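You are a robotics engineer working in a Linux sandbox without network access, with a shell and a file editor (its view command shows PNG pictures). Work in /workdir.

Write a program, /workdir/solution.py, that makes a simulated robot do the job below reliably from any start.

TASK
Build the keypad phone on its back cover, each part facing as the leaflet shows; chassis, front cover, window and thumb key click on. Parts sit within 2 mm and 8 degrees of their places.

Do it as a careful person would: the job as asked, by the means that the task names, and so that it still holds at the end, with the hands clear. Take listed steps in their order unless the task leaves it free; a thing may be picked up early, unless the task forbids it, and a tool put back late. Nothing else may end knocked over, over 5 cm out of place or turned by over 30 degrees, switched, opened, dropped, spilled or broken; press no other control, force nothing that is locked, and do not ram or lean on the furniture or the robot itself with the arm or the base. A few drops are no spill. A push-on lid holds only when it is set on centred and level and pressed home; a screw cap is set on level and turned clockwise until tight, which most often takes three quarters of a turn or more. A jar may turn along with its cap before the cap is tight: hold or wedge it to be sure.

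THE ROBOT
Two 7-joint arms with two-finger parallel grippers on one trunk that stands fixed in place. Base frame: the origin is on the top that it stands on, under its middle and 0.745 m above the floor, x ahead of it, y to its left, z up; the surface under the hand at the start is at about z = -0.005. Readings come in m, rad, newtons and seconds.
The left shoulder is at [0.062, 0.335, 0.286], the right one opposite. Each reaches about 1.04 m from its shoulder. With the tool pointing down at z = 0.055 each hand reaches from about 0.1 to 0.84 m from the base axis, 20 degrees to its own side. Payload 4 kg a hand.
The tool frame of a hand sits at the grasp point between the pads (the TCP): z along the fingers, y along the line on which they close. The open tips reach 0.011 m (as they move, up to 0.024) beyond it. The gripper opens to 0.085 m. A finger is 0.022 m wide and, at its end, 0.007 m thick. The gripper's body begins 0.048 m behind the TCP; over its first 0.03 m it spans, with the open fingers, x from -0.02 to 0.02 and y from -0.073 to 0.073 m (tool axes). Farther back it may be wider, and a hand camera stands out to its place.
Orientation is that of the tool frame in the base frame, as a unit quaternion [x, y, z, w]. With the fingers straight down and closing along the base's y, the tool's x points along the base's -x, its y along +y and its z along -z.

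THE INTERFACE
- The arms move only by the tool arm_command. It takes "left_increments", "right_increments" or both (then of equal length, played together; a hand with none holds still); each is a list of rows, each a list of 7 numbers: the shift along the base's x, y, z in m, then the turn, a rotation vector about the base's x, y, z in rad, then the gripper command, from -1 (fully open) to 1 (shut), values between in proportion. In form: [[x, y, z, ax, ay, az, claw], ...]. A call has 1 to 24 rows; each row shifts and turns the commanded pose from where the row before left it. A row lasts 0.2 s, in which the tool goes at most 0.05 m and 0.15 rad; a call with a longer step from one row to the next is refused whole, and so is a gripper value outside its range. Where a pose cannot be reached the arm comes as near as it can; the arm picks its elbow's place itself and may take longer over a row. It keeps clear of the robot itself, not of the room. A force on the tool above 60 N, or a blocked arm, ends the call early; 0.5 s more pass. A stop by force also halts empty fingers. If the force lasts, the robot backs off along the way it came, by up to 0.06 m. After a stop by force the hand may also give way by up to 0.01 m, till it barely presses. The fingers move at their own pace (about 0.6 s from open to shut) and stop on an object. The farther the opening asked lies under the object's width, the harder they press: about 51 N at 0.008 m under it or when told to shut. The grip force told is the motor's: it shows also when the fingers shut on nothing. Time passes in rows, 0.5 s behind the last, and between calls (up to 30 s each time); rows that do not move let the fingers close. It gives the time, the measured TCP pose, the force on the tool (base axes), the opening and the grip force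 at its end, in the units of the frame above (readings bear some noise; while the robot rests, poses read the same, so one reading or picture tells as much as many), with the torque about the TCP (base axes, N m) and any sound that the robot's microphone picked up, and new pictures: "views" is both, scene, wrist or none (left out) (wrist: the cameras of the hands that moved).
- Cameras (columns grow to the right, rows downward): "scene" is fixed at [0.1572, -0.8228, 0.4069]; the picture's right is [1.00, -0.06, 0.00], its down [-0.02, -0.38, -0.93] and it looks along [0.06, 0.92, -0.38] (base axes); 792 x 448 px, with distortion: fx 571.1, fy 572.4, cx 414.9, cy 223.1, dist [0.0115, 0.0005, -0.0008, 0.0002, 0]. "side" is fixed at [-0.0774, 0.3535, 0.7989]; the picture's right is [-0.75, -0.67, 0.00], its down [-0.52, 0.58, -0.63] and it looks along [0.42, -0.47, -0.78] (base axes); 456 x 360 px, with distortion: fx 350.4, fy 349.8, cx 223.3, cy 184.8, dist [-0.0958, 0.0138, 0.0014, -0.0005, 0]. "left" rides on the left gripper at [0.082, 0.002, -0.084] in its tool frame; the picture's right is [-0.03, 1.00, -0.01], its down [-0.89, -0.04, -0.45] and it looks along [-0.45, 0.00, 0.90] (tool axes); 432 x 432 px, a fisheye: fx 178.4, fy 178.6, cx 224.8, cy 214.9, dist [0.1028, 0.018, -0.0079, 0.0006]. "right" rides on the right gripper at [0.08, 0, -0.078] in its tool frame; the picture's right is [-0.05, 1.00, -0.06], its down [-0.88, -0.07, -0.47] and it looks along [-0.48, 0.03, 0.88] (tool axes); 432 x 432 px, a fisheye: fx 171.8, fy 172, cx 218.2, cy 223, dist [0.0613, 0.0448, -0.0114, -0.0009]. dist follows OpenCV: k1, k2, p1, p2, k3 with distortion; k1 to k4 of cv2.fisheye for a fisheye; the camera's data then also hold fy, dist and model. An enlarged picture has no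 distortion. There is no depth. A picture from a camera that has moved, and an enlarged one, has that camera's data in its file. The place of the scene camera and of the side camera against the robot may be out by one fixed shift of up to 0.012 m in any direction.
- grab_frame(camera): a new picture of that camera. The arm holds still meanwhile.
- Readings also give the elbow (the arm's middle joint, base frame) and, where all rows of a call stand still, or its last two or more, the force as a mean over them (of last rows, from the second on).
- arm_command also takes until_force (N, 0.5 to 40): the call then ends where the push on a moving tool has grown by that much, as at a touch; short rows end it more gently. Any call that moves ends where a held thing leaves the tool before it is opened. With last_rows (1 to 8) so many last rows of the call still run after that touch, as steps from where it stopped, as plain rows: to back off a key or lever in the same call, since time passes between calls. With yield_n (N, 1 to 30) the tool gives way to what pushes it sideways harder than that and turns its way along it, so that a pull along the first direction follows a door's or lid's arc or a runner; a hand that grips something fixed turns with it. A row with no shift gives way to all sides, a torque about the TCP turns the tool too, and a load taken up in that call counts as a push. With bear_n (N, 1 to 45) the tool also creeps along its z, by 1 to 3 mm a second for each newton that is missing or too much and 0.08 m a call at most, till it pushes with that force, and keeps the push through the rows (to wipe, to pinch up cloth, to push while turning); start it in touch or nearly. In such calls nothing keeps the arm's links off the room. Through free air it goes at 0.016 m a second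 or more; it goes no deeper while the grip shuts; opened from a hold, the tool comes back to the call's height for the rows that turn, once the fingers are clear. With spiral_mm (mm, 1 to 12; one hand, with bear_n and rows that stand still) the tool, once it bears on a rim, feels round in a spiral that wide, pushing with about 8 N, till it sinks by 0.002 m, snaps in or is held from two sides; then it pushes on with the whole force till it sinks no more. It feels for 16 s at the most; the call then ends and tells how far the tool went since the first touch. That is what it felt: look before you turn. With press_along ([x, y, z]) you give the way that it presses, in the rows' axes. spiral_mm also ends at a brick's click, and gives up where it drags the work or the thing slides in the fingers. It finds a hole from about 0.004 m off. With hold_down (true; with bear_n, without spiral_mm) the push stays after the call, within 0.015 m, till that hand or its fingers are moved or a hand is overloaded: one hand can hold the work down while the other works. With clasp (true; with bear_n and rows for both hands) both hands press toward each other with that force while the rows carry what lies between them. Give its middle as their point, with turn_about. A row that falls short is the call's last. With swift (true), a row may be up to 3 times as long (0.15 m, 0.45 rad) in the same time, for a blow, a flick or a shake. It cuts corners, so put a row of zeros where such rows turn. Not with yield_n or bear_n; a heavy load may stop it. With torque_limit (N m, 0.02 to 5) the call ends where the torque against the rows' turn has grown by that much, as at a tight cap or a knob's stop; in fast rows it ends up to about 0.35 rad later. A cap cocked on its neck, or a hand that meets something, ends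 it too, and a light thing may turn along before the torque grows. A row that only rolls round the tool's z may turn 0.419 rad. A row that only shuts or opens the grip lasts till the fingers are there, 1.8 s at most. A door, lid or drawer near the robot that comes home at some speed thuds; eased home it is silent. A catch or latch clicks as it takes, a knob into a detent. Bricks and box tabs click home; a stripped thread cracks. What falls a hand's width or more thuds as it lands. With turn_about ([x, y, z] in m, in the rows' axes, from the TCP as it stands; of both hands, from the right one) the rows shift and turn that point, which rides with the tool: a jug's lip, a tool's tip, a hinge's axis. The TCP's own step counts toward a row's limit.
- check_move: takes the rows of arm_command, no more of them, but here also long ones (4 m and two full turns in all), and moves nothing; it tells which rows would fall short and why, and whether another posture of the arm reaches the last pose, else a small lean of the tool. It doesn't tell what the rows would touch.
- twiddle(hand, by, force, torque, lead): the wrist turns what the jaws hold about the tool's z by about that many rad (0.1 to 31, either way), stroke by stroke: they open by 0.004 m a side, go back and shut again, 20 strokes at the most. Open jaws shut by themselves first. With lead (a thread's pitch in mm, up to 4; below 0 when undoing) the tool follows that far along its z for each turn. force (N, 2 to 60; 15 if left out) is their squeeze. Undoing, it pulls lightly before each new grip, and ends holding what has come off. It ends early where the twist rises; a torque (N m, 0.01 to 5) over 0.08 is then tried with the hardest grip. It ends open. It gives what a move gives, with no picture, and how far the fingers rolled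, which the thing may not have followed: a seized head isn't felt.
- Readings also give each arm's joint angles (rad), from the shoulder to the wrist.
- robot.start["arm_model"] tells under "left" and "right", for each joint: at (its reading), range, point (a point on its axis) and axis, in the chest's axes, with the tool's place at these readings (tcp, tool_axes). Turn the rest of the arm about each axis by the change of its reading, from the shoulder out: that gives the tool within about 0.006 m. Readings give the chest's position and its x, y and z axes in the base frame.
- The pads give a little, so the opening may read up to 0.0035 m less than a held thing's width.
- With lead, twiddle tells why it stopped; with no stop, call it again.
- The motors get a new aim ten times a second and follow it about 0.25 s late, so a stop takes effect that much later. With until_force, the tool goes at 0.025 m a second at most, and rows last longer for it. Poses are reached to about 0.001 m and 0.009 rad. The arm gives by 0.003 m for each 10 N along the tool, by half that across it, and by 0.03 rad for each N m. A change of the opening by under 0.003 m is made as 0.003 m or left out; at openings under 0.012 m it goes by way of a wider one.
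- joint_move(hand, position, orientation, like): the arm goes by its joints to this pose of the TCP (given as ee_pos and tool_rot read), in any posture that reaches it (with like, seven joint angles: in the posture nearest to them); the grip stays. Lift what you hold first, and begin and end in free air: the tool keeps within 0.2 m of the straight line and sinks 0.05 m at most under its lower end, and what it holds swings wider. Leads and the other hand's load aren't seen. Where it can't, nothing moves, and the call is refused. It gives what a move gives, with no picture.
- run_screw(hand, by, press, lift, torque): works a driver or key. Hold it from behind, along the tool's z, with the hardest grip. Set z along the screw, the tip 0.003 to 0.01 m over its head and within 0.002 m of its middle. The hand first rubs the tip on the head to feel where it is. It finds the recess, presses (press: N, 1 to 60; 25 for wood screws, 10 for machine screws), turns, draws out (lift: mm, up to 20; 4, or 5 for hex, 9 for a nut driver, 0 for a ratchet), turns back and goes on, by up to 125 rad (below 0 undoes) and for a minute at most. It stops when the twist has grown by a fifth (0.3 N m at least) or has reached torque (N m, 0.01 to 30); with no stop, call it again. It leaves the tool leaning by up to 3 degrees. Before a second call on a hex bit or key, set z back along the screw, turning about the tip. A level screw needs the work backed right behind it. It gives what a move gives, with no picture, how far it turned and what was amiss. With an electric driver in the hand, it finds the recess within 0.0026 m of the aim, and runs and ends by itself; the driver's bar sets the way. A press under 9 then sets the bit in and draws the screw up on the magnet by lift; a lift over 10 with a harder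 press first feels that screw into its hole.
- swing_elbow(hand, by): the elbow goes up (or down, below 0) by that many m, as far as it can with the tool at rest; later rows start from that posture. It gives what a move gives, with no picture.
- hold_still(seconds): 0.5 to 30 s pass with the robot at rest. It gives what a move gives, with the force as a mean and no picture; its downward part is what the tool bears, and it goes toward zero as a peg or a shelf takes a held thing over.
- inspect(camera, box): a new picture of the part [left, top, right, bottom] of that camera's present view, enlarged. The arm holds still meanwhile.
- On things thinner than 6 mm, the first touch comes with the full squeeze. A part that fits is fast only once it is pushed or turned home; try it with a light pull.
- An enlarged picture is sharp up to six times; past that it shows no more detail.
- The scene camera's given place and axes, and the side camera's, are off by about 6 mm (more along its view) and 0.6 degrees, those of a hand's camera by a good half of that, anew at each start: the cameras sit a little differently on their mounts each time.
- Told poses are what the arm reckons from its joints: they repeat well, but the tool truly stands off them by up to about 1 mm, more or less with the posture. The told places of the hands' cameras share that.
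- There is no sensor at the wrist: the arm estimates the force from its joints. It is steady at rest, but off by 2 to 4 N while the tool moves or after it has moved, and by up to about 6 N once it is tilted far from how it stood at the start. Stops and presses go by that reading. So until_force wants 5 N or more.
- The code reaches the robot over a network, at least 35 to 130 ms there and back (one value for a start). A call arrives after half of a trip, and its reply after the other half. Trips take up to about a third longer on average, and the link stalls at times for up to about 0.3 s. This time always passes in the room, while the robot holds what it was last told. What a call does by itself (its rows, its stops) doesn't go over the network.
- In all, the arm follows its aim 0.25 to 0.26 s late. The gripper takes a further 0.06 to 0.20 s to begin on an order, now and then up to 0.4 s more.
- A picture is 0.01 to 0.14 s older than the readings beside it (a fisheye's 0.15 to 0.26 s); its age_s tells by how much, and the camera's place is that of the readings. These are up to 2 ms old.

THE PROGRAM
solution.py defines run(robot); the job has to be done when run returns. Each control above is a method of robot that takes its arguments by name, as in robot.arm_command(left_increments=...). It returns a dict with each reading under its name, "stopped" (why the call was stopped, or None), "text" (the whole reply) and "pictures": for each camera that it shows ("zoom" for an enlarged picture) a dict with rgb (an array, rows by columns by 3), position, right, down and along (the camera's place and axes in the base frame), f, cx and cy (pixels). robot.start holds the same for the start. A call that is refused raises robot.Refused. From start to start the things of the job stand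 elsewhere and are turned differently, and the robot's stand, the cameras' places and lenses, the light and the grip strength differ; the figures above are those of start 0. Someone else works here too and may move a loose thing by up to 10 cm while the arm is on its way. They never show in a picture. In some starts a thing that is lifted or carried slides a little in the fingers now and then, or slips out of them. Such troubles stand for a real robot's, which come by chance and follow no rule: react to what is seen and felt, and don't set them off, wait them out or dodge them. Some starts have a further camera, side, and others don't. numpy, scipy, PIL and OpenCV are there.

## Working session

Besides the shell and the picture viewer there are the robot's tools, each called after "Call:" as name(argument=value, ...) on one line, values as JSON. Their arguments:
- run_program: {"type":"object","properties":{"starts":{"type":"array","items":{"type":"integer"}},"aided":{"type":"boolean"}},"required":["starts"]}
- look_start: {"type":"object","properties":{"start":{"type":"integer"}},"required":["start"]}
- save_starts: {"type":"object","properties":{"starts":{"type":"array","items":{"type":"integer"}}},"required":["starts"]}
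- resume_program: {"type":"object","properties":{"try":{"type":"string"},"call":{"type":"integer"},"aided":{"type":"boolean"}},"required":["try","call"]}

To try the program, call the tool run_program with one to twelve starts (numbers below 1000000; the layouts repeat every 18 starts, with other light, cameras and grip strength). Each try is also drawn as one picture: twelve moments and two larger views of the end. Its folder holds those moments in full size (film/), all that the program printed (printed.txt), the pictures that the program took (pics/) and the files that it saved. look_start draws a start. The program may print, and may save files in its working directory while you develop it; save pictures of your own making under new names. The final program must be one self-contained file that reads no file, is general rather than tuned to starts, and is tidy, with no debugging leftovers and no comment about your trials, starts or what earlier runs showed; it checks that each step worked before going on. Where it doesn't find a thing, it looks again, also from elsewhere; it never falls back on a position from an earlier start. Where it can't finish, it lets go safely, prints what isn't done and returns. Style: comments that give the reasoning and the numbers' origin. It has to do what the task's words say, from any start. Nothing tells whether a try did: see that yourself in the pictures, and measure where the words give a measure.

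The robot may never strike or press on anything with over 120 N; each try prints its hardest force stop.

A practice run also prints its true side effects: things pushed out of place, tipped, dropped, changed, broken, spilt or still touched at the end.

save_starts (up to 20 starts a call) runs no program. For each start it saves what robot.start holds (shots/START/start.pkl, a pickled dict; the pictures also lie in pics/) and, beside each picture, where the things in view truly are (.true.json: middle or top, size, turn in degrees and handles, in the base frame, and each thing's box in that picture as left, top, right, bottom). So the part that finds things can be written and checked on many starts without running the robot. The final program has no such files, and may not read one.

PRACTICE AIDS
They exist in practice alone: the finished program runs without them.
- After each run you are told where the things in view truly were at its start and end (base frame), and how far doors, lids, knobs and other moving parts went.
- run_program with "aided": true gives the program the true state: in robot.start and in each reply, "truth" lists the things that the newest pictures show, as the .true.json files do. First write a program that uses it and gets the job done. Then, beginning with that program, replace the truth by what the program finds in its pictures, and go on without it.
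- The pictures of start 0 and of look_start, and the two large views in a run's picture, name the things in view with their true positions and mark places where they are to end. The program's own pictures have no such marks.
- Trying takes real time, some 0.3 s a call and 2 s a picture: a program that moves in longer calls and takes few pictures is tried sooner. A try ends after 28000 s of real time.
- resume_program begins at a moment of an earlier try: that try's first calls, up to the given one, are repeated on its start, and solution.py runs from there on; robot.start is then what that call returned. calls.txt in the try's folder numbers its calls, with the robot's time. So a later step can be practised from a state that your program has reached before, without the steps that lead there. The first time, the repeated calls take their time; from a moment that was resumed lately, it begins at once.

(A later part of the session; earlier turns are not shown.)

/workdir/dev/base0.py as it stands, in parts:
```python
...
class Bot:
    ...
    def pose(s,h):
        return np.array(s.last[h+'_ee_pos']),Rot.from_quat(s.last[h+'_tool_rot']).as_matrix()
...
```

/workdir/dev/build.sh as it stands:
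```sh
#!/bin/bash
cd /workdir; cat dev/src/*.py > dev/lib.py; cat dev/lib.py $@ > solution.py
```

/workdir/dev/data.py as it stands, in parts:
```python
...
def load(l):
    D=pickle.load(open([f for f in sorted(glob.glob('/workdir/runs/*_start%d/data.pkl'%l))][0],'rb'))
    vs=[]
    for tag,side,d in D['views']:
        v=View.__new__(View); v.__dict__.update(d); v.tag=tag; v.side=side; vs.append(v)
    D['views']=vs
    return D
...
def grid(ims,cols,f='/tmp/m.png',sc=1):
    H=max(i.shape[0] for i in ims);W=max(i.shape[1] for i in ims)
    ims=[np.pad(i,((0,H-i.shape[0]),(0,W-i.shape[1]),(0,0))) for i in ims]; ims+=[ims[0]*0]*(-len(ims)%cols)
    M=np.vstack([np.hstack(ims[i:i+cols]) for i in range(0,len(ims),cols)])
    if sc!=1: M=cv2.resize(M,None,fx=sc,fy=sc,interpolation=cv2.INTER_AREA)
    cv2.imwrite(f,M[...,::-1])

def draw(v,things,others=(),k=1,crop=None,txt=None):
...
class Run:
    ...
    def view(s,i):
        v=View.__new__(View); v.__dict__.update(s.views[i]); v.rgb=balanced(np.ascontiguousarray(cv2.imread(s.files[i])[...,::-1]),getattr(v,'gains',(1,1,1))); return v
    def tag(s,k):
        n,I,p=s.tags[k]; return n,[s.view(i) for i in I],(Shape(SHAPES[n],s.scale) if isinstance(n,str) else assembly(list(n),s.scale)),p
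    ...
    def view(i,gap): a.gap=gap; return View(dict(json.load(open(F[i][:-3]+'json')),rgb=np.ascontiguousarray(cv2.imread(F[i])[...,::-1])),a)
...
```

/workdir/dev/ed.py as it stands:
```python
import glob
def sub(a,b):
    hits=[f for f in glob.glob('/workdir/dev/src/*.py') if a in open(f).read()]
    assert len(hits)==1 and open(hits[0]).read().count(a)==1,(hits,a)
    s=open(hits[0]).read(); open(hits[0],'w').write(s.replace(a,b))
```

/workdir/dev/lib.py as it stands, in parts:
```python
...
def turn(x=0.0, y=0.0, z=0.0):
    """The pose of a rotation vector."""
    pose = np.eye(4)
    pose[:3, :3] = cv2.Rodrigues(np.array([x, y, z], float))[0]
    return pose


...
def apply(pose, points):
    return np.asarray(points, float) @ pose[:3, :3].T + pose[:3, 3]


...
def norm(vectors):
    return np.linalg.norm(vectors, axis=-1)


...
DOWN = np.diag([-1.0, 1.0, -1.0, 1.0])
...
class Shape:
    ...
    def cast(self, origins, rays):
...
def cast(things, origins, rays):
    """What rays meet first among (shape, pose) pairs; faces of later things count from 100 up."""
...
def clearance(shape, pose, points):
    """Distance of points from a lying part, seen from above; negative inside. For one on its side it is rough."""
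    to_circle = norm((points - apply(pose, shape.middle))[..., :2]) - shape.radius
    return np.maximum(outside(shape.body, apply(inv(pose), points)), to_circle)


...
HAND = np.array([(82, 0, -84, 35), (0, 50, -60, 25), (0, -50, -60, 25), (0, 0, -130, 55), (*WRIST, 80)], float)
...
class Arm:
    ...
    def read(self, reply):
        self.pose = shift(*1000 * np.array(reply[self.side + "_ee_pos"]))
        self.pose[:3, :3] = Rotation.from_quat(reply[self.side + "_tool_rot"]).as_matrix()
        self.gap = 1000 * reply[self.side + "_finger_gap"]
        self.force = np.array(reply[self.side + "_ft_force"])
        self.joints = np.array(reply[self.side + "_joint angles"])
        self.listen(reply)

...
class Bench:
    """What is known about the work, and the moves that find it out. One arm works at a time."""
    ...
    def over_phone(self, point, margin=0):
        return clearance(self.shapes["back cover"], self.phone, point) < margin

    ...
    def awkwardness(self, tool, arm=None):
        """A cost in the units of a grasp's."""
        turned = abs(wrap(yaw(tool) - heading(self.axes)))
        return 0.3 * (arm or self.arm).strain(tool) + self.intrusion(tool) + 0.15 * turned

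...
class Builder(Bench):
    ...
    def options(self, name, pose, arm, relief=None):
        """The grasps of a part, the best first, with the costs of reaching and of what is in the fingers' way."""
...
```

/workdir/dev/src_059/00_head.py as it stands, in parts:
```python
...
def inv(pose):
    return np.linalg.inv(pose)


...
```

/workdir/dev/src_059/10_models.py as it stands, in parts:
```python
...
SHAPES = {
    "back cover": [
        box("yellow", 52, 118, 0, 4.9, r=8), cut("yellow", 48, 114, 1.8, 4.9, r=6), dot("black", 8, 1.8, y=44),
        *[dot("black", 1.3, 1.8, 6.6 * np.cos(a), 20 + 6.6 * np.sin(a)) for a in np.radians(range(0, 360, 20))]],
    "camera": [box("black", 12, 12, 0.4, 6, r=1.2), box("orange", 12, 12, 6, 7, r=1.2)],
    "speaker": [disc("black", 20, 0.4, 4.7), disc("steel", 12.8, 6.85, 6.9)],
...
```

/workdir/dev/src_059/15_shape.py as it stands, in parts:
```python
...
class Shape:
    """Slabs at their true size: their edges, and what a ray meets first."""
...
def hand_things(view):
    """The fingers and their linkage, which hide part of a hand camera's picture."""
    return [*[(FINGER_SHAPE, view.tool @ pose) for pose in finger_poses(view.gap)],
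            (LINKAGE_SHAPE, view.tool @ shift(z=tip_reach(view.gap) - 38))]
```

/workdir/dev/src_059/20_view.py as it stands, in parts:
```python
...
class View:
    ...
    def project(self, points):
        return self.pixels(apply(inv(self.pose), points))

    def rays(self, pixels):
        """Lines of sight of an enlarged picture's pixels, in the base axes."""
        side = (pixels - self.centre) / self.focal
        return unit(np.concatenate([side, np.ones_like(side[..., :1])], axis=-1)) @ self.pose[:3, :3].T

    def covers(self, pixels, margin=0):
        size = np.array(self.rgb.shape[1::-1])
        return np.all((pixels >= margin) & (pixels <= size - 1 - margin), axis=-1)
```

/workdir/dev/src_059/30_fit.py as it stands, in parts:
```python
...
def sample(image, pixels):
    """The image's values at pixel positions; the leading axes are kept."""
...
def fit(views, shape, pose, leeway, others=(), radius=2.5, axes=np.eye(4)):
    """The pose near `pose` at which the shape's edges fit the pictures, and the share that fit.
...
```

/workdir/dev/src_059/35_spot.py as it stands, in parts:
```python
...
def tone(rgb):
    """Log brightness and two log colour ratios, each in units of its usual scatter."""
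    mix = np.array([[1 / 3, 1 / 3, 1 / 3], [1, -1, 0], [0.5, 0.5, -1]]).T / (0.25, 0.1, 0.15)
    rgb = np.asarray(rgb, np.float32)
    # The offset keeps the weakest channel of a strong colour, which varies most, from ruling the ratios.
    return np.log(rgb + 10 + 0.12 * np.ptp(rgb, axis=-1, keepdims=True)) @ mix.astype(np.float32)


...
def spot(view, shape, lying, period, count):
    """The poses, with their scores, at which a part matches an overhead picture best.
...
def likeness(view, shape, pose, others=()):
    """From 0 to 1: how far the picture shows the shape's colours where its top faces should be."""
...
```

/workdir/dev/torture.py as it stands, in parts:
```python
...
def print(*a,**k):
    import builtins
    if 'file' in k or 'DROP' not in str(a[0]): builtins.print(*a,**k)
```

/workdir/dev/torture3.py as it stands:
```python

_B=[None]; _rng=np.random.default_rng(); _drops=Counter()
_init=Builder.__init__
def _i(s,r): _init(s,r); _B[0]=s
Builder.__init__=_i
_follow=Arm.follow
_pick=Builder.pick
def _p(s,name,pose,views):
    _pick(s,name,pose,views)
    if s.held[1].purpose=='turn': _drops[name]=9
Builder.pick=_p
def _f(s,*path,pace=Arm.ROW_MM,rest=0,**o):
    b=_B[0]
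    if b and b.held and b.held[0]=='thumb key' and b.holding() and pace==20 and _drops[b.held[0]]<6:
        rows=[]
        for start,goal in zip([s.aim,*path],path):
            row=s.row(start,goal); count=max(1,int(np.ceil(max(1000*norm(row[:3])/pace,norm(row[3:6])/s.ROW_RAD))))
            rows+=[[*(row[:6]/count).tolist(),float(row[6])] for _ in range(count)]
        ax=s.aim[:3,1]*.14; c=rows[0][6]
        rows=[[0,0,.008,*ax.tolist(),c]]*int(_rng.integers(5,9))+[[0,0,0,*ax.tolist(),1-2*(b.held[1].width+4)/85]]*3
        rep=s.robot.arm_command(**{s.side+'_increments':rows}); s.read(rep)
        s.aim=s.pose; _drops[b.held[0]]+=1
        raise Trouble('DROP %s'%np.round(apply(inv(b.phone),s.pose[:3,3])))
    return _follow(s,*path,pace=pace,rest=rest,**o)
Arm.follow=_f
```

```bash
cd /workdir; cat > dev/_e.py <<'EOF'
from ed import sub
sub('''            # At 57 degrees the hand still clears the mat, and a box on its side is well past its tipping point.
            attitude, need = self.axes @ DOWN @ turn(y=1.0), 50
''','''            # At 57 degrees the hand still clears the loose parts, and a box on its side is well past its tipping point.
            # The thin thumb key has to be past upright, and by its turn only the low blocks are left: 66 degrees.
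            attitude, need = self.axes @ DOWN @ turn(y=1.15 if name == "thumb key" else 1.0), 50
''')
sub('''                options.append((costs[k] + self.awkwardness(goal) + care * abs(spin), goal))
''','''                knuckles = apply(goal, HAND[1:3, :3])      # leaning, they come down to about the phone's height
                graze = grasp.purpose == "turn" and self.over_phone(knuckles, 30).any()
                options.append((costs[k] + self.awkwardness(goal) + care * abs(spin) + 15 * graze, goal))
''')
sub('''if share < 0.22 or norm(seen''','''if share < 0.2 or norm(seen''')
EOF
dev/py dev/_e.py; cat dev/src/*.py > dev/lib.py
python3 - <<'EOF'
s=open('/workdir/dev/torture3.py').read()
s=s.replace("ax=s.aim[:3,1]*.14;","ax=-s.aim[:3,1]*.1;").replace("[0,0,.008,*ax","[0,0,.012,*ax")
open('/workdir/dev/torture3.py','w').write(s)
EOF
dev/build.sh dev/debug.py dev/torture3.py; python3 -c "import ast;ast.parse(open('solution.py').read())"
```

```text
(no output)
```

Call:
run_program(starts=[115,117,106,110])

```text
start 115: the program ran to its end; ended at 2722 s after 2120 calls; force stops 0; side effects: none; picture: runs/060_start115/film.png
truly, at the start (base frame, m): phone battery middle [0.374, 0.14, 0.01], turned -84.0 degrees; loudspeaker middle [0.336, 0.187, 0.003], turned -86.0 degrees; camera module middle [0.367, 0.201, 0.01], turned -93.0 degrees; buzzer motor middle [0.394, -0.052, 0.009], turned -84.0 degrees; earpiece middle [0.4, -0.103, 0.009], turned -84.0 degrees; main board middle [0.305, -0.063, 0.009], turned -77.0 degrees; screen module middle [0.269, -0.146, 0.008], turned -84.0 degrees; keypad middle [0.34, -0.181, 0.004], turned -89.0 degrees; chassis middle [0.276, 0.105, 0.006], turned -75.0 degrees; front cover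 middle [0.266, 0.256, 0.005], turned 152.0 degrees; screen window middle [0.283, -0.206, 0.007], turned -81.0 degrees; thumb key middle [0.364, -0.105, 0.002], turned -151.0 degrees; keypad phone leaflet middle [0.542, 0.069, 0.125], turned -85.0 degrees; green round plug middle [0.267, 0.475, 0.001], turned -174.0 degrees; blue small plug middle [0.195, 0.45, 0.0], turned 167.0 degrees; back cover middle [0.302, 0.033, 0.003], turned -84.0 degrees
truly, at the end (base frame, m): phone battery middle [0.278, 0.03, 0.005], turned -83.0 degrees; loudspeaker middle [0.321, 0.035, 0.005], turned -79.0 degrees; camera module middle [0.343, 0.037, 0.005], turned -83.0 degrees; buzzer motor middle [0.344, 0.049, 0.014], turned -167.0 degrees; earpiece middle [0.347, 0.029, 0.014], turned -84.0 degrees; main board middle [0.294, 0.032, 0.013], turned -83.0 degrees; screen module middle [0.316, 0.035, 0.016], turned -83.0 degrees; keypad middle [0.272, 0.029, 0.018], turned -83.0 degrees; chassis middle [0.302, 0.032, 0.011], turned -84.0 degrees; front cover middle [0.302, 0.032, 0.016], turned -83.0 degrees; screen window middle [0.316, 0.034, 0.021], turned -84.0 degrees; thumb key middle [0.748, -0.204, 0.0], turned -173.0 degrees
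thumb key: DROP [144.  46. 115.]
thumb key: it has been moved
thumb key: it has been moved
thumb key: it has been moved
thumb key: it has been moved
thumb key: it has been moved
thumb key: it has been moved
thumb key: it has been moved
thumb key: it has been moved
thumb key: it has been moved
thumb key: it is not to be seen
thumb key: DROP [226. 109. 127.]
thumb key: it has been moved
thumb key: it has been moved
thumb key: it has been moved
thumb key: it has been moved
Not fitted: thumb key

start 117: the program ran to its end; ended at 1155 s after 858 calls; force stops 0; side effects: none; picture: runs/060_start117/film.png
truly, at the start (base frame, m): phone battery middle [0.417, 0.017, 0.013], turned -78.0 degrees; loudspeaker middle [0.362, 0.13, 0.005], turned -66.0 degrees; camera module middle [0.4, 0.143, 0.013], turned -87.0 degrees; buzzer motor middle [0.374, -0.234, 0.005], turned -84.0 degrees; earpiece middle [0.407, -0.206, 0.006], turned -52.0 degrees; main board middle [0.303, -0.214, 0.012], turned -86.0 degrees; screen module middle [0.28, -0.292, 0.011], turned -92.0 degrees; keypad middle [0.359, -0.284, 0.014], turned -87.0 degrees; chassis middle [0.301, 0.06, 0.009], turned -94.0 degrees; front cover middle [0.284, 0.248, 0.003], turned -80.0 degrees; screen window middle [0.273, -0.365, 0.01], turned -90.0 degrees; thumb key middle [0.406, -0.301, 0.004], turned 107.0 degrees; keypad phone leaflet middle [0.57, -0.104, 0.121], turned -85.0 degrees; green round plug middle [0.311, 0.342, 0.003], turned -177.0 degrees; back cover middle [0.325, -0.1, 0.006], turned -87.0 degrees; blue small plug middle [0.261, 0.361, 0.002], turned 128.0 degrees
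truly, at the end (base frame, m): phone battery middle [0.3, -0.101, 0.008], turned -87.0 degrees; loudspeaker middle [0.345, -0.099, 0.007], turned -64.0 degrees; camera module middle [0.37, -0.097, 0.008], turned -87.0 degrees; main board middle [0.316, -0.101, 0.017], turned -87.0 degrees; screen module middle [0.34, -0.1, 0.019], turned -87.0 degrees; keypad middle [0.292, -0.102, 0.022], turned -87.0 degrees; chassis middle [0.325, -0.1, 0.014], turned -87.0 degrees; front cover middle [0.325, -0.1, 0.02], turned -87.0 degrees; screen window middle [0.34, -0.099, 0.025], turned -86.0 degrees; thumb key middle [0.303, -0.101, 0.026], turned 60.0 degrees
thumb key: DROP [204.  69. 111.]
while setting it aside: DROP [204.  69. 111.]
thumb key: stopped in row 5 (left hand): the force on the tool changed by as much as was asked; the commanded pose now lies on the row's line, as far along as the tool got
The phone is built.

start 106: the program ran to its end; ended at 1198 s after 829 calls; force stops 0; side effects: none; picture: runs/060_start106/film.png
truly, at the start (base frame, m): phone battery middle [0.407, 0.091, 0.009], turned -80.0 degrees; loudspeaker middle [0.362, 0.209, 0.002], turned -100.0 degrees; camera module middle [0.412, 0.211, 0.009], turned -97.0 degrees; buzzer motor middle [0.372, -0.116, 0.008], turned -97.0 degrees; earpiece middle [0.365, -0.169, 0.008], turned -97.0 degrees; main board middle [0.233, -0.116, 0.008], turned -80.0 degrees; screen module middle [0.215, -0.186, 0.007], turned -94.0 degrees; keypad middle [0.293, -0.174, 0.009], turned -97.0 degrees; chassis middle [0.287, 0.293, 0.004], turned 139.0 degrees; front cover middle [0.292, 0.087, 0.004], turned 68.0 degrees; screen window middle [0.22, -0.254, 0.007],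 turned -103.0 degrees; thumb key middle [0.334, -0.242, 0.001], turned -150.0 degrees; keypad phone leaflet middle [0.554, 0.009, 0.136], turned -96.0 degrees; back cover middle [0.298, -0.008, 0.002], turned -97.0 degrees; blue small plug middle [0.295, 0.398, -0.001], turned 131.0 degrees; green round plug middle [0.363, 0.43, 0.0], turned 173.0 degrees
truly, at the end (base frame, m): phone battery middle [0.274, -0.005, 0.004], turned -97.0 degrees; loudspeaker middle [0.317, -0.011, 0.004], turned -122.0 degrees; camera module middle [0.34, -0.014, 0.004], turned -97.0 degrees; buzzer motor middle [0.345, -0.001, 0.013], turned -175.0 degrees; earpiece middle [0.342, -0.023, 0.013], turned -97.0 degrees; main board middle [0.288, -0.008, 0.013], turned -97.0 degrees; screen module middle [0.311, -0.011, 0.015], turned -97.0 degrees; keypad middle [0.265, -0.005, 0.018], turned -97.0 degrees; chassis middle [0.298, -0.008, 0.01], turned -97.0 degrees; front cover middle [0.298, -0.008, 0.016], turned -97.0 degrees; screen window middle [0.312, -0.01, 0.021], turned -96.0 degrees; thumb key middle [0.276, -0.006, 0.022], turned -81.0 degrees
thumb key: DROP [228.  62. 152.]
The phone is built.

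start 110: the program ran to its end; ended at 871 s after 673 calls; force stops 0; side effects: none; picture: runs/060_start110/film.png
truly, at the start (base frame, m): phone battery middle [0.322, 0.18, 0.003], turned -111.0 degrees; loudspeaker middle [0.379, 0.153, 0.003], turned -97.0 degrees; camera module middle [0.388, 0.23, 0.01], turned -96.0 degrees; buzzer motor middle [0.355, -0.092, 0.009], turned -96.0 degrees; earpiece middle [0.35, -0.145, 0.009], turned -96.0 degrees; main board middle [0.249, -0.093, 0.009], turned -98.0 degrees; screen module middle [0.203, -0.157, 0.008], turned -118.0 degrees; keypad middle [0.289, -0.18, 0.011], turned -93.0 degrees; chassis middle [0.254, 0.319, 0.004], turned 127.0 degrees; front cover middle [0.294, 0.095, 0.005], turned -108.0 degrees; screen window middle [0.211, -0.227, 0.007], turned -101.0 degrees; thumb key middle [0.256, -0.215, 0.002], turned -24.0 degrees; keypad phone leaflet middle [0.521, -0.13, 0.125], turned -95.0 degrees; back cover middle [0.281, 0.013, 0.003], turned -96.0 degrees; green round plug middle [0.338, 0.452, 0.001], turned 174.0 degrees; blue small plug middle [0.283, 0.49, 0.0], turned -157.0 degrees
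truly, at the end (base frame, m): phone battery middle [0.257, 0.016, 0.005], turned -97.0 degrees; loudspeaker middle [0.299, 0.01, 0.005], turned -164.0 degrees; camera module middle [0.322, 0.007, 0.005], turned -97.0 degrees; buzzer motor middle [0.327, 0.019, 0.014], turned -18.0 degrees; earpiece middle [0.324, -0.002, 0.014], turned -97.0 degrees; main board middle [0.272, 0.014, 0.014], turned -97.0 degrees; screen module middle [0.294, 0.011, 0.016], turned -97.0 degrees; keypad middle [0.249, 0.017, 0.018], turned -97.0 degrees; chassis middle [0.28, 0.013, 0.011], turned -97.0 degrees; front cover middle [0.28, 0.013, 0.016], turned -97.0 degrees; screen window middle [0.295, 0.011, 0.022], turned -97.0 degrees; thumb key middle [0.26, 0.016, 0.023], turned -132.0 degrees
thumb key: DROP [230.   2. 151.]
thumb key: it found no way there; nothing moved
thumb key: it found no way there; nothing moved
thumb key: it found no way there; nothing moved
The phone is built.
```

```bash
cd /workdir; cp dev/final_056.py solution.py; for d in $(ls -d runs/06[0-9]_*); do echo "## $d"; grep -c '== thumb key' $d/log.txt; awk '/== thumb key/{p=1} p' $d/log.txt | grep '^ grasp\|TROUBLE\|  lower \[\|telltale\|^ aside' | sed 's/thumb key //; s/  */ /g' | cut -c1-60 | tr '\n' ';' | cut -c1-1500; echo; grep -h "leant\|blocked" $d/trace.txt | cut -c1-60 | head -3; done
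```

```text
## runs/060_start106
4
 telltale 0.18 0.16; grasp 0.0 seat room 4 hold [ 0. 0. 24.39] yaw,lean [0. 0.];TROUBLE DROP [228. 62. 152.] @609; telltale 0.37 0.63; grasp 30.5 turn room 4 hold [ 5.5 -0. 21.5] yaw,lean [-15.0; aside [300.67 101.93 17.56] 113.05040616871399 [ 1.49 1.58 ; lower [ 0.63 -0.13 0.74] behind 3.3 [ 0.1 -0.6 6.2] gap 12.; telltale 0.40 0.05; grasp 4.4 turn room 4 hold [-7.91 -0. 18.24] yaw,lean [108.; aside [293.51 102.01 19.17] 173.050406168714 [ 1.76 1.15 0.; lower [ 0.29 -0.21 -0.77] behind 2.2 [-1.1 -0.6 6. ] gap 12; telltale 0.19 0.06; grasp 0.0 seat room 4 hold [-0. 0. 24.39] yaw,lean [0. 0.]; lower [-0.21 -0.09 -1.86] behind 3.2 [-0.2 -1.7 6.3] gap 12;

## runs/060_start110
6
 telltale 0.22 0.18; grasp 0.0 seat room 4 hold [-0. 0. 24.39] yaw,lean [-0. 0.];TROUBLE DROP [230. 2. 151.] @569; telltale 0.40 0.81; grasp -9.8 turn room 4 hold [ 5.52 -0. 21.54] yaw,lean [-45; aside [287.52 76.4 18.26] -95.99217576007614 [ 1.17 1.25 -0; lower [0.48 1. 1.64] behind 3.1 [-0.3 4.1 13.3] gap 12.0 @6;TROUBLE it found no way there; nothing moved @629;TROUBLE it found no way there; nothing moved @630;TROUBLE it found no way there; nothing moved @631; telltale 0.20 0.05; grasp 0.0 seat room 4 hold [-0. -0. 24.39] yaw,lean [-0. 0.; lower [-0.73 0.72 -0.66] behind 4.6 [-2.2 -1.4 11.6] gap 11;

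## runs/060_start115
16
 telltale 0.18 0.18; grasp 0.0 seat room 4 hold [ 0. 0. 24.38] yaw,lean [0. 0.];TROUBLE DROP [144. 46. 115.] @564; telltale 0.05 0.04; grasp 11.6 turn room 4 hold [ 3.49 0. 19.84] yaw,lean [-172;TROUBLE it has been moved @696; telltale 0.16 0.00; grasp 11.5 turn room 4 hold [ 4.26 -0. 19.13] yaw,lean [-17;TROUBLE it has been moved @756; telltale 0.30 0.02; grasp 12.4 turn room 4 hold [ 2.9 0. 20.67] yaw,lean [-170.;TROUBLE it has been moved @811; telltale 0.26 0.00; grasp 12.1 turn room 4 hold [ 4.26 0. 19.13] yaw,lean [-179;TROUBLE it has been moved @886; telltale 0.30 0.01; grasp 12.4 turn room 4 hold [ 2.9 -0. 20.67] yaw,lean [-169;TROUBLE it has been moved @1011; telltale 0.20 0.28; grasp 10.6 turn room 4 hold [ 5.57 -0. 21.63] yaw,lean [-10;TROUBLE it has been moved @1162; telltale 0.19 0.00; grasp 11.6 turn room 4 hold [ 3.49 0. 19.84] yaw,lean [-174;TROUBLE it has been moved @1256; telltale 0.19 0.00; grasp 11.6 turn room 4 hold [ 3.49 0. 19.84] yaw,lean [-174;TROUBLE it has been moved @1373; telltale 0.24 0.00; grasp 12.1 turn room 4 hold [ 4.26 0. 19.13] yaw,lean [-179;TROUBLE it has been moved @1428;TROUBLE it is not to be seen @1584; telltale 0.10 0.04; grasp 0.0 seat room 4 hold [ 0. -0. 24.38] yaw,lean [0. 0.];TROUBLE DROP [226. 109. 127.] @1658; telltale 0.01 0.19; grasp 9.0 turn room 4 hold [-7.88 0. 18.49] yaw,lean [-174.;TROUBLE it has been moved @1772; telltale 0.00 0.00; grasp 76.8 aside room 2 hold [-6.07 1.84 18.69] yaw,lean [9;TROUBLE it has been moved @

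## runs/060_start117
5
 telltale 0.13 0.05; grasp 0.1 seat room 4 hold [-0. -0. 24.4] yaw,lean [-15. 0.;TROUBLE DROP [204. 69. 111.] @681; telltale 0.42 0.75; grasp -9.8 turn room 4 hold [ 5.43 0. 21.38] yaw,lean [-30.; aside [318.62 13.62 20.94] 93.34435167516381 [-0.67 1.74 -1; lower [-0.72 0.48 -0.04] behind 2.5 [ 2. -0.9 5.9] gap 12.3; telltale 0.34 0.06; grasp 6.9 turn room 4 hold [-5.98 0. 18.1 ] yaw,lean [92.57;TROUBLE stopped in row 5 (left hand): the force on the tool ; telltale 0.38 0.04; grasp -0.5 turn room 4 hold [-7.94 0. 18.02] yaw,lean [89.1; aside [319.16 4.29 21.6 ] 93.34435167516381 [ 0.32 1.23 0.1; lower [-0.56 0.11 -0.1 ] behind 2.7 [-0.8 0.2 7.7] gap 12.3; telltale 0.18 0.04; grasp 0.6 seat room 4 hold [ 0. -0. 24.4] yaw,lean [-0. 0.0; lower [ 0.35 -0. -1.38] behind 3.6 [-1.2 1.9 9. ] gap 12.3 ;
```

```bash
cd /workdir; awk '/== thumb key/{p=1} p' runs/060_start115/log.txt | grep '^ look\|TROUBLE\|spot\|there' | sed 's/thumb key //; s/  */ /g' | cut -c1-90 | head -42; echo; awk '/== thumb key/{p=1} p' runs/060_start115/log.txt | grep -B3 'telltale 0.10 0.04' | cut -c1-120;  awk '/^ aside/{p=1} p' runs/060_start110/log.txt | sed 's/  */ /g' | cut -c1-170 | head -16; grep -n "def park" -A42 dev/src/50_arm.py
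```

```text
 look [ 362.78 -106.61 3.76] 0.57 [ 364.2 -105.2 -0.4 0. 0. 0. ] #80
 there 0.70 [-0.5 0.2 -0. -0. -0. -0. ] #82
TROUBLE DROP [144. 46. 115.] @564
 look [ 380.64 -105.75 3.76] 0.20 [ 397. -103.7 2.9 61.6 70.5 77.7] #83
 look [ 398.78 -103.46 3.09] 0.23 [ 401.4 -103.6 2.6 68. -56.6 -82.1] #84
 spot 0.48 [368. 204.] 0.47 [ 437. -178.] 0.44 [ 405. -154.]
 look [368.46 203.91 3.76] 0.19 [367.2 204.6 1.5 0. 0. -0. ] #85
 look [ 437.36 -178.49 3.76] 0.38 [ 439.7 -179. -0.1 -0. 0. 0. ] #86
 look [ 405.4 -153.61 3.76] 0.38 [ 439.8 -178.8 -0. 0. -0. -0. ] #87
 look [ 439.78 -178.82 1.8 ] 0.36 [ 439.7 -179.1 -0.3 -0. 0. 0. ] #88
 spot 0.47 [368. 204.] 0.46 [ 405. -154.] 0.42 [ 437. -179.]
 look [361.72 258.81 3.76] 0.19 [361.7 259.1 2.6 -27.7 -0.9 0.1] #89
 look [394.72 -50.21 3.76] 0.20 [392.6 -53.2 3.5 65.5 95.6 48.6] #90
 look [ 270.7 -199.43 3.76] 0.18 [ 263.6 -217.9 3.8 65.5 74.9 74.9] #91
 look [ 265.39 -217.7 3.8 ] 0.27 [ 264.4 -218.6 5.8 68.8 65.6 83.4] #92
 there 0.05 [-0.1 0. -0. 0. 0. 0. ] #94
TROUBLE it has been moved @696
 look [ 398.44 -103.89 3.76] 0.26 [ 397.8 -104.5 3.2 33.6 97.6 41.8] #95
 spot 0.48 [368. 204.] 0.45 [ 405. -154.] 0.44 [ 437. -179.]
 look [ 270.67 -199.34 3.76] 0.19 [ 263.6 -218.5 3.1 65.2 74.6 75.1] #96
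 look [ 265.42 -218.23 3.08] 0.29 [ 264.3 -217.9 4. 54. 72. 68.1] #97
 there 0.02 [-0.2 -0.1 0.3 0. 0. 0. ] #99
TROUBLE it has been moved @756
 look [297.72 63.16 3.76] 0.21 [301.9 63. 3.2 0.8 1.4 0. ] #100
 spot 0.48 [369. 204.] 0.47 [ 437. -179.] 0.44 [ 406. -154.]
 look [ 284.77 -199.08 3.76] 0.38 [ 263.2 -209. 5.4 67.1 63.5 84.4] #101
 look [ 265. -208.82 5.65] 0.39 [ 262.5 -207.7 7.8 67.3 54.5 94.3] #102
 there 0.03 [-0.2 0.2 -0.3 0. 0. 0. ] #104
TROUBLE it has been moved @811
 look [467.09 178.44 3.76] 0.24 [452.5 183.1 -4.8 -0.4 -0.9 -0. ] #105
 look [452.47 183.11 -2.98] 0.22 [459.7 175.1 7.1 -0. 0. 0. ] #106
 look [459.73 175.12 8.93] 0.25 [478.9 165.6 10.7 -29.1 -0.8 0.1] #107
 spot 0.47 [368. 204.] 0.46 [ 406. -153.] 0.43 [ 437. -179.]
 look [ 284.26 -198.94 3.76] 0.40 [ 263. -207.4 6.5 67. 63.1 84.4] #108
 look [ 264.76 -207.24 6.74] 0.39 [ 264.8 -217.2 2.9 41.6 68.4 63. ] #109
 there 0.03 [-0.2 0.1 -0.6 0. -0. -0. ] #111
TROUBLE it has been moved @886
 look [368.11 204.46 3.76] 0.18 [367.5 204.7 1.3 -0. 0. 0. ] #112
 spot 0.48 [368. 205.] 0.46 [ 406. -157.] 0.43 [ 437. -179.]
 look [ 270.2 -199.32 3.76] 0.19 [ 263.7 -218.3 3.2 65.2 74.6 75.1] #113
 look [ 265.5 -218.09 3.23] 0.16 [ 263.5 -218.7 5.3 67.1 76.6 73.6] #114
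 look [305.23 29.97 18.3 ] 0.25 [281.1 23.2 26.1 -2.2 30.6 0.2] #115

 look thumb key [ 285.21 -199.3     3.76] 0.35 [ 262.8 -208.4    7.8   58.6   66.    77. ] #183
 look thumb key [ 264.58 -208.19    8.09] 0.19 [ 269.1 -200.3    4.5  105.1   13.5   -2.6] #184
 look thumb key [ 437.65 -179.6     3.76] 0.47 [ 439.7 -179.2    0.3   -0.     0.     0. ] #185
 telltale 0.10 0.04
 aside [287.52 76.4 18.26] -95.99217576007614 [ 1.17 1.25 -0.09 1.32 -2.66 -1.7 0.2 ]
 lower [0.48 1. 1.64] behind 3.1 [-0.3 4.1 13.3] gap 12.0 @621
== thumb key t=943 @626
TROUBLE thumb key it found no way there; nothing moved @629
== thumb key t=945 @629
TROUBLE thumb key it found no way there; nothing moved @630
== thumb key t=946 @630
TROUBLE thumb key it found no way there; nothing moved @631
== thumb key t=946 @631
ARM right
 look thumb key [290.63 101.07 3.86] 0.60 [289.5 93.8 -0.3 -0. 0. -0. ] #86
 telltale 0.20 0.05
 grasp 0.0 seat room 4 hold [-0. -0. 24.39] yaw,lean [-0. 0.01]
 there 0.67 [ 0.1 0.2 0. -0. -0. -0. ] #88
 grip 11.6 of 12.0 [-0.3 0.2 -0.4 0.2 -0.1 0.2] [-0.8 -1.5 1.8] @645
 held 0.38 [-0.1 -0. -0. -0. -0. -0. ] slid 0.27 8.9 [ 8.3 -0.1 0.3 0. 17.9 -0. ]
133:    def park(self):
134-        """Fold up high over the arm's own column, clear of the other arm and of the wall."""
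135-        self.swing(shift(220, 388 * self.sign, 500) @ turn(z=1.39 * self.sign) @ DOWN,
136-                   [-0.35, -0.25, 0, 1.3, 0, 2.0, 2.1])
137-
138-    def get_ready(self):
139-        """Elbow up and the hand over the work."""
140-        self.swing(shift(*READY + (0, 60 * self.sign, 0)) @ DOWN, [0.8, 0.2, 0, 1.6, 0, 1.4, 2.3])
141-
142-    def raise_elbow(self):
143-        """Wide turns of the hand swing the elbow out sideways, where it could meet the wall."""
144-        if abs(self.joints[2]) > 0.5:
145-            before = self.joints  #DEV
146-            with contextlib.suppress(self.robot.Refused):
147-                self.read(self.robot.swing_elbow(hand=self.side, by=0.2))
148-                note("   elbow", before, self.joints, six(inv(self.aim) @ self.pose))  #DEV
149-                self.aim = self.pose
150-
151-    def bearing(self, point):
152-        return np.arctan2(point[1] - self.shoulder[1], point[0] - self.shoulder[0])
153-
154-    def roll(self, tool):
155-        """The angle of the last joint with the elbow up; its range ends at 3.05 rad either way."""
156-        return wrap(np.pi + self.sign * (self.bearing(apply(tool, WRIST)) - yaw(tool)))
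157-
158-    def strain(self, tool):
159-        """By about how many mm a pose is out of easy reach, or too near a column or the head's pole.
160-
161-        The elbow's range keeps the wrist 255 to 720 mm from the shoulder.
162-        """
163-        balls = apply(tool, HAND[:, :3])
164-        stretch = norm(balls[-1] - self.shoulder)
165-        crowding = (HAND[:, 3:] + 50 - norm(balls[:, None, :2] - self.posts)).max()
166-        return max(0, 265 - stretch, stretch - 705) + max(0, crowding) + 30 * max(0, abs(self.roll(tool)) - 2.9)
167-
168-    def route(self, goal, height, via=None):
169-        """Up to `height`, across and down to the goal, turning the way that the last joint has room for.
170-
171-        With `via`, all of the turning is done over that point.
172-        """
173-        start = self.aim
174-        first, last = (turn(z=-self.bearing(pose[:3, 3])) @ pose for pose in (start, goal))
175-        wanted = self.sign * (self.joints[6] - self.roll(goal))
```

```bash
cd /workdir; sed -n 108,132p dev/src/50_arm.py; grep -h "^62[4-9] \|^63[0-5] " runs/060_start110/trace.txt | sed 's/  */ /g' | cut -c1-170; cat > dev/_v2.py <<'EOF'
from data import *
ims=[]; R=Run('060_start115')
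for k in (86,92,95,102):
    n,V,sh,p=R.tag(k)
    ims+=[cv2.resize(draw(v,[(sh,p)],k=2,txt='#%d'%k),(300,300),interpolation=cv2.INTER_AREA) for v in V]
    print(k,[round(fit([v],sh,p,[.3]*3+[.01]*3,radius=1.2)[1],2) for v in V],[round(likeness(v,sh,p),2) for v in V])
grid(ims,4)
for f in sorted(glob.glob('runs/0[56][09]_*/meta.pkl')):
    R=Run(f.split('/')[1])
    for k,(n,I,p) in enumerate(R.tags):
        if n=='thumb key' and p is not None and len(I)==2 and abs(p[2,2])<.7:
            n,V,sh,p=R.tag(k); s=fit(V,sh,p,[.3]*3+[.01]*3,radius=1.2)[1]; L=[round(likeness(v,sh,p),2) for v in V]
            if s*max(L)>.25: print(f.split('/')[1][9:],k,apply(p,sh.middle).round(),'%.2f'%s,L,end=' ; ')
EOF
dev/py dev/_v2.py
```

```text
            self.follow(placed(self.aim, [*self.aim[:2, 3], height]), **options)

    def climb(self):
        """Get well over the leaflet's top at 290 mm, or as high as may be.

        Stretched out or leaning, the arm cannot rise straight up; it then comes inward or rights the hand.
        """
        for height, inward, upright in itertools.product((380, 240, 380), (0, 0.3, 0.6), (False, True)):
            x, y = self.aim[:2, 3] + inward * (READY[:2] - self.aim[:2, 3])
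            attitude = turn(z=yaw(self.aim)) @ DOWN if upright else self.aim
            path = [shift(z=40) @ self.aim, placed(attitude, (x, y, height))]
            if self.aim[2, 3] < height - 40 and self.can_follow(path):
                self.follow(*path)
        self.rise(200)

    def swing(self, pose, joints):
        """Go by the joints into the posture nearest to `joints`. The tool may stray and sink, so it climbs first."""
        self.climb()
        reply = self.robot.joint_move(hand=self.side, position=(pose[:3, 3] / 1000).tolist(),
                                      orientation=Rotation.from_matrix(pose[:3, :3]).as_quat().tolist(), like=joints)
        self.read(reply)
        self.aim = self.pose
        if reply["stopped"]:
            raise Trouble(reply["stopped"])

624 arm l 2 [0. 0. 2.] [-0. 0. -0.] 16.0 -> [288.1 77.5 20.4] [ 0.7 -0.4 4.2] 15.6 0.0 t 799.2 | [ 1.18 1.27 -0.07 1.31 -2.67 -1.68 0.2 ] left joints allow a turn about t
625 arm l 4 [0. 0. 0.] [-0. 0. -0.] 20.0 -> [288.2 76.9 20.7] [-0.3 0.6 3.1] 19.6 0.1 t 800.8 | [ 1.18 1.26 -0.07 1.31 -2.67 -1.68 0.2 ] left joints allow a turn about th
626 arm l 3 [-0.8 -7.3 9.3] [-0. 0. -0.] 20.0 -> [287.2 69.1 29.3] [2. 0.6 0.4] 19.6 0.0 t 802.0 | [ 1.18 1.26 -0.07 1.29 -2.68 -1.71 0.21] left joints allow a turn about
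628 arm l 10 [ 0. 0. 349.9] [-0. 0. -0.] 20.0 -> [287.2 69.4 380.1] [ 2.2 0.1 -0.5] 19.6 0.0 t 805.5 | [ 1.75 0.99 1.31 1.19 -2.99 -2.05 1.34] left joints allow a turn ab
632 joi l 1 [0 0 0] [0. 0. 0.] 42.5 -> [219.7 387.9 500.3] [ 2.9 -0.5 -0.6] 19.6 0.1 t 818.2 | [-0.37 -0.29 -0. 1.47 -0.01 1.97 2.11] 
633 joi r 1 [0 0 0] [0. 0. 0.] 42.5 -> [300.2 -59.6 369.3] [-2.2 -2.5 1.2] 80.0 0.0 t 822.0 | [ 0.75 0.12 -0.11 1.53 0.01 1.5 2.29] 
635 arm r 15 [ 29.7 218.2 -283.8] [ 0.2 -0.2 -6.2] 80.0 -> [329.6 158. 85.7] [-1.3 0.5 0.5] 80.0 0.0 t 825.7 | [ 1.03 0.8 -0.06 1.4 0.06 0.94 1.93] right joints allow a t
86 [0.47, 0.32] [0.96, 0.98]
92 [0.06, 0.41] [0.99, 0.93]
95 [0.25, 0.26] [0.98, 1.0]
102 [0.46, 0.43] [0.98, 0.95]
104 86 [ 244. -283.   11.] 0.38 [0.93, 0.88] ; 104 98 [246. -29.  46.] 0.83 [0.95, 0.94] ; 104 102 [230. -29.  50.] 0.86 [0.95, 0.94] ; 104 104 [253. -34.  18.] 0.45 [0.96, 0.97] ; 1064 101 [ 214. -224.    7.] 0.39 [0.87, 0.83] ; 1064 102 [ 191. -220.    6.] 0.38 [0.89, 0.86] ; 1064 103 [ 190. -221.   10.] 0.46 [0.89, 0.85] ; 1064 106 [ 188. -228.   13.] 0.43 [0.9, 0.8] ; 1064 110 [ 329. -247.    5.] 0.49 [0.96, 0.94] ; 1064 111 [ 329. -247.    6.] 0.44 [0.95, 0.96] ; 45 95 [290. -21.   8.] 0.49 [0.97, 0.95] ; 45 96 [290. -21.   8.] 0.47 [0.98, 0.98] ; 45 98 [310. -41.   8.] 0.39 [0.8, 0.8] ; 45 99 [311. -41.   8.] 0.43 [0.99, 0.99] ; 106 95 [308.  81.   5.] 0.44 [0.87, 0.78] ; 106 96 [308.  80.   5.] 0.43 [0.95, 0.73] ; 115 95 [ 400. -104.    3.] 0.25 [0.98, 1.0] ; 115 97 [ 266. -218.    4.] 0.27 [0.99, 0.96] ; 115 101 [ 265. -209.    6.] 0.39 [1.0, 1.0] ; 115 102 [ 264. -207.    8.] 0.40 [0.98, 0.95] ; 115 108 [ 265. -207.    7.] 0.40 [0.98, 1.0] ; 115 109 [ 267. -217.    3.] 0.39 [0.99, 0.88] ; 115 119 [ 265. -207.    7.] 0.41 [0.99, 1.0] ; 115 120 [ 265.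 -211.    9.] 0.45 [0.99, 0.97] ; 115 123 [307.  32.   7.] 0.53 [0.99, 1.0] ; 115 124 [273.  37.  20.] 0.32 [0.97, 0.96] ; 115 125 [ 265. -208.    8.] 0.39 [1.0, 0.99] ; 115 145 [ 265. -209.    3.] 0.45 [1.0, 1.0] ; 115 146 [ 267. -218.    5.] 0.28 [0.98, 0.95] ; 115 155 [ 265. -209.    5.] 0.35 [1.0, 1.0] ; 115 156 [ 266. -209.    3.] 0.27 [0.98, 0.94] ; 115 160 [ 265. -208.    4.] 0.41 [1.0, 1.0] ; 115 161 [ 266. -216.    3.] 0.36 [0.98, 0.95] ; 115 167 [ 266. -215.    3.] 0.41 [0.99, 0.95] ; 115 170 [448. 180.   3.] 0.28 [0.95, 0.83] ; 115 171 [469. 179.   6.] 0.30 [0.14, 0.88] ; 115 172 [303.  23.  23.] 0.57 [0.99, 1.0] ; 115 183 [ 265. -208.    8.] 0.35 [1.0, 0.99] ; 115 193 [ 266. -211.    3.] 0.41 [0.99, 1.0] ; 115 202 [504. -36.  -1.] 0.37 [0.93, 0.2] ; 115 203 [494. -33.   3.] 0.40 [0.92, 0.15] ; 115 208 [496. -38.   5.] 0.29 [0.15, 0.96] ; 115 211 [490. -27.   1.] 0.28 [0.97, 0.97] ; 115 212 [492. -34.   1.] 0.29 [0.94, 0.93] ; 115 221 [263.  12.  30.] 0.38 [0.12, 0.94] ; 115 223 [464. 191.   0.] 0.37 [0.99, 0.21] ; 115 224 [493. -37.  -1.] 0.43 [0.93, 0.94] ; 115 225 [494. -38.   1.] 0.28 [0.93, 1.0] ; 115 226 [ 265. -211.    8.] 0.38 [1.0, 0.99] ; 115 229 [465. 185.   4.] 0.39 [0.95, 0.21] ; 117 83 [400.  83.   9.] 0.33 [0.8, 0.83] ; 117 91 [321.  -8.   9.] 0.48 [0.96, 0.97] ; 117 92 [321.  -8.   9.] 0.50 [0.99, 0.95] ; 117 94 [321.  -8.   9.] 0.51 [0.96, 0.98] ; 117 95 [321.  -8.   9.] 0.49 [0.98, 0.95] ; 
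```

View /tmp/m.png

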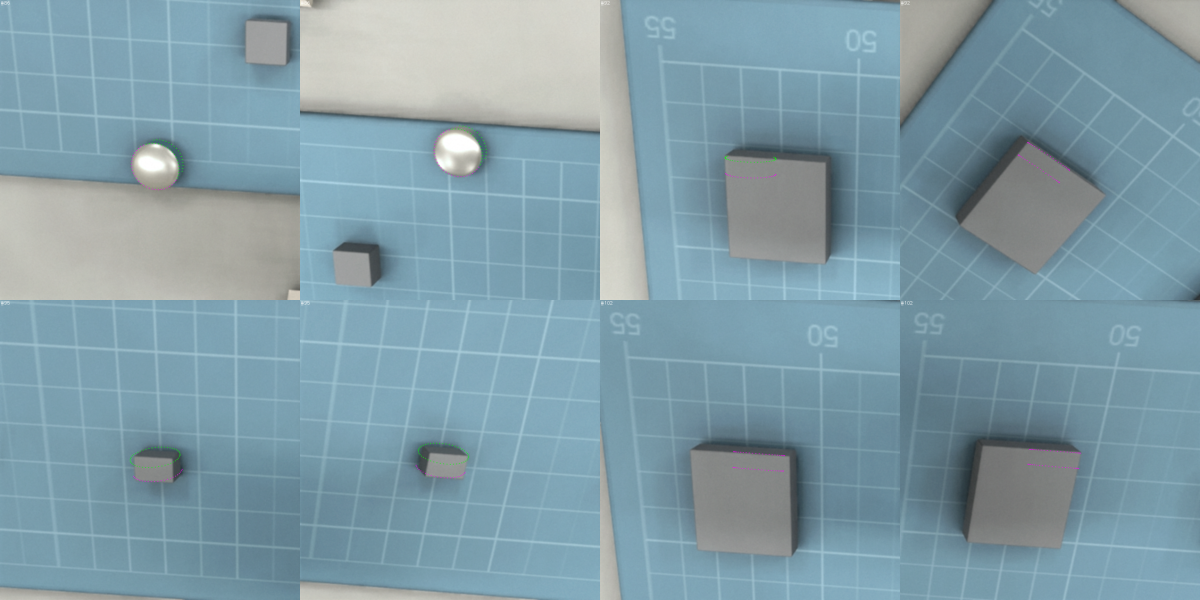

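```bash
cd /workdir; cat > dev/_v5.py <<'EOF'
from data import *
def shine(view,shape,pose):
    pixels = view.project(apply(pose, shape.points))
    pixels = np.stack(np.meshgrid(*np.linspace(pixels.min(0), pixels.max(0), 60).T), axis=-1).reshape(-1, 2)
    hits = cast([(shape, pose), *hand_things(view)], view.pose[:3, 3], view.rays(pixels))
    c = sample(view.rgb, pixels)[view.covers(pixels) & (hits.face >= 0) & (hits.face < 99) & ~hits.upright]
    if len(c)<5: return 0
    return np.ptp(np.percentile(tone(c)[:,0],(15,85)))
G={}
for f in sorted(glob.glob('runs/0[2-6]*/meta.pkl')):
    r=f.split('/')[1]
    if r<'024': continue
    R=Run(r)
    if not R.files: continue
    for k,(n,I,p) in enumerate(R.tags):
        if n=='thumb key' and p is not None and len(I)==2 and R.tags[k-1][1]!=I:
            try: n,V,sh,p=R.tag(k)
            except Exception: continue
            s=fit(V,sh,p,[.3]*3+[.01]*3,radius=1.2)[1]*max(likeness(v,sh,p) for v in V)
            loc=apply(inv(list(R.phones.values())[0]),p[:3,3]); over=abs(loc[0])<42 and abs(loc[1])<75
            if s<.24: continue
            G.setdefault(('rim' if abs(p[2,2])<.7 else 'flat','over' if over else 'free','hi' if s>.42 else 'lo'),[]).append((max(shine(v,sh,p) for v in V),r[9:]+'#%d'%k))
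for g,L in G.items(): L.sort(); print(g,len(L),*(['%.2f'%a+('(%s)'%b if g[1]=='free' and (a>.35)==(g[2]=='lo') else '') for a,b in L][:45]))
sh=None; T=[];F=[]
for f in sorted(glob.glob('/tmp/bench/[0-9]*.pkl')):
    b=pickle.load(open(f,'rb')); sh=Shape(SHAPES['thumb key'],b['scale']); t=[0];ff=[0]
    for m in b['maps']:
        for s,p in spot(m,sh,np.eye(4),0,8):
            p,share=fit([m],sh,p,[2,2,5,.03,.03,.08],radius=3)
            if np.sqrt(s*share*likeness(m,sh,p))>.35: (t if norm(p[:2,3]-b['truth']['thumb key'][0][:2])<9 else ff).append(shine(m,sh,p))
    T.append(max(t));F.append(max(ff))
print('map true',np.sort(T)); print('map false',np.sort(F))
EOF
timeout 570 dev/py dev/_v5.py
```

```text
('flat', 'over', 'lo') 21 1.45 1.65 1.65 1.82 1.87 1.88 1.88 1.95 2.07 2.22 2.23 2.24 2.25 2.28 2.29 2.30 2.46 2.49 2.52 2.61 2.94
('flat', 'free', 'hi') 84 0.77 0.92 1.02 1.09 1.17 1.18 1.20 1.23 1.27 1.31 1.34 1.36 1.37 1.39 1.40 1.46 1.47 1.48 1.50 1.50 1.51 1.55 1.57 1.62 1.67 1.70 1.71 1.72 1.73 1.77 1.77 1.79 1.79 1.80 1.80 1.80 1.81 1.81 1.82 1.83 1.83 1.84 1.84 1.86 1.86
('flat', 'free', 'lo') 20 1.82(115#86) 1.90(115#88) 1.99(115#143) 1.99(115#118) 1.99(115#117) 2.00(115#130) 2.04(115#87) 2.07(32#103) 2.17(115#169) 2.57(115#165) 2.75(115#107) 2.78(32#97) 2.84(115#222) 3.08(115#204) 3.33(115#166) 3.44(115#151) 3.60(115#137) 3.71(115#136) 3.72(115#133) 4.12(115#150)
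('flat', 'over', 'hi') 4 1.77 1.81 1.91 1.94
('rim', 'free', 'lo') 39 0.09 0.09 0.09 0.10 0.10 0.10 0.11 0.11 0.11 0.12 0.13 0.14 0.14 0.15 0.17 0.18 0.18 0.19 0.19 0.21 0.22 0.33 0.40(115#224) 0.43(115#211) 0.45(115#212) 0.58(115#208) 0.59(117#83) 1.58(115#223) 1.60(115#229) 1.64(115#170) 1.75(115#202) 1.78(115#203) 2.38(115#196) 2.51(115#95) 2.73(106#95) 2.94(106#96) 4.13(45#98) 4.33(115#132) 4.57(115#171)
('rim', 'over', 'hi') 5 0.82 1.14 2.19 2.79 2.97
('rim', 'free', 'hi') 11 0.11(115#145) 0.19(115#120) 2.48 2.51 2.57 2.86 2.89 3.09 3.19 3.28 3.44
('rim', 'over', 'lo') 2 1.08 1.33
map true [1.57 1.65 1.67 1.76 1.81 1.83 1.85 1.94 1.95 2.08 2.45 2.51 2.51 2.55 2.57 2.59 2.69 2.71 2.76 2.77 2.81 2.82 2.89 2.9  2.93 2.99 3.04 3.34 3.36 3.65 3.94 3.95 4.18]
map false [0.38 1.27 1.39 1.59 1.64 1.71 1.72 1.85 2.33 2.51 2.59 2.66 2.9  2.91 2.96 3.26 3.29 3.41 3.47 3.51 3.54 3.67 3.71 3.73 3.73 3.76 3.81 3.83 3.92 3.93 3.94 4.11 4.26]
```

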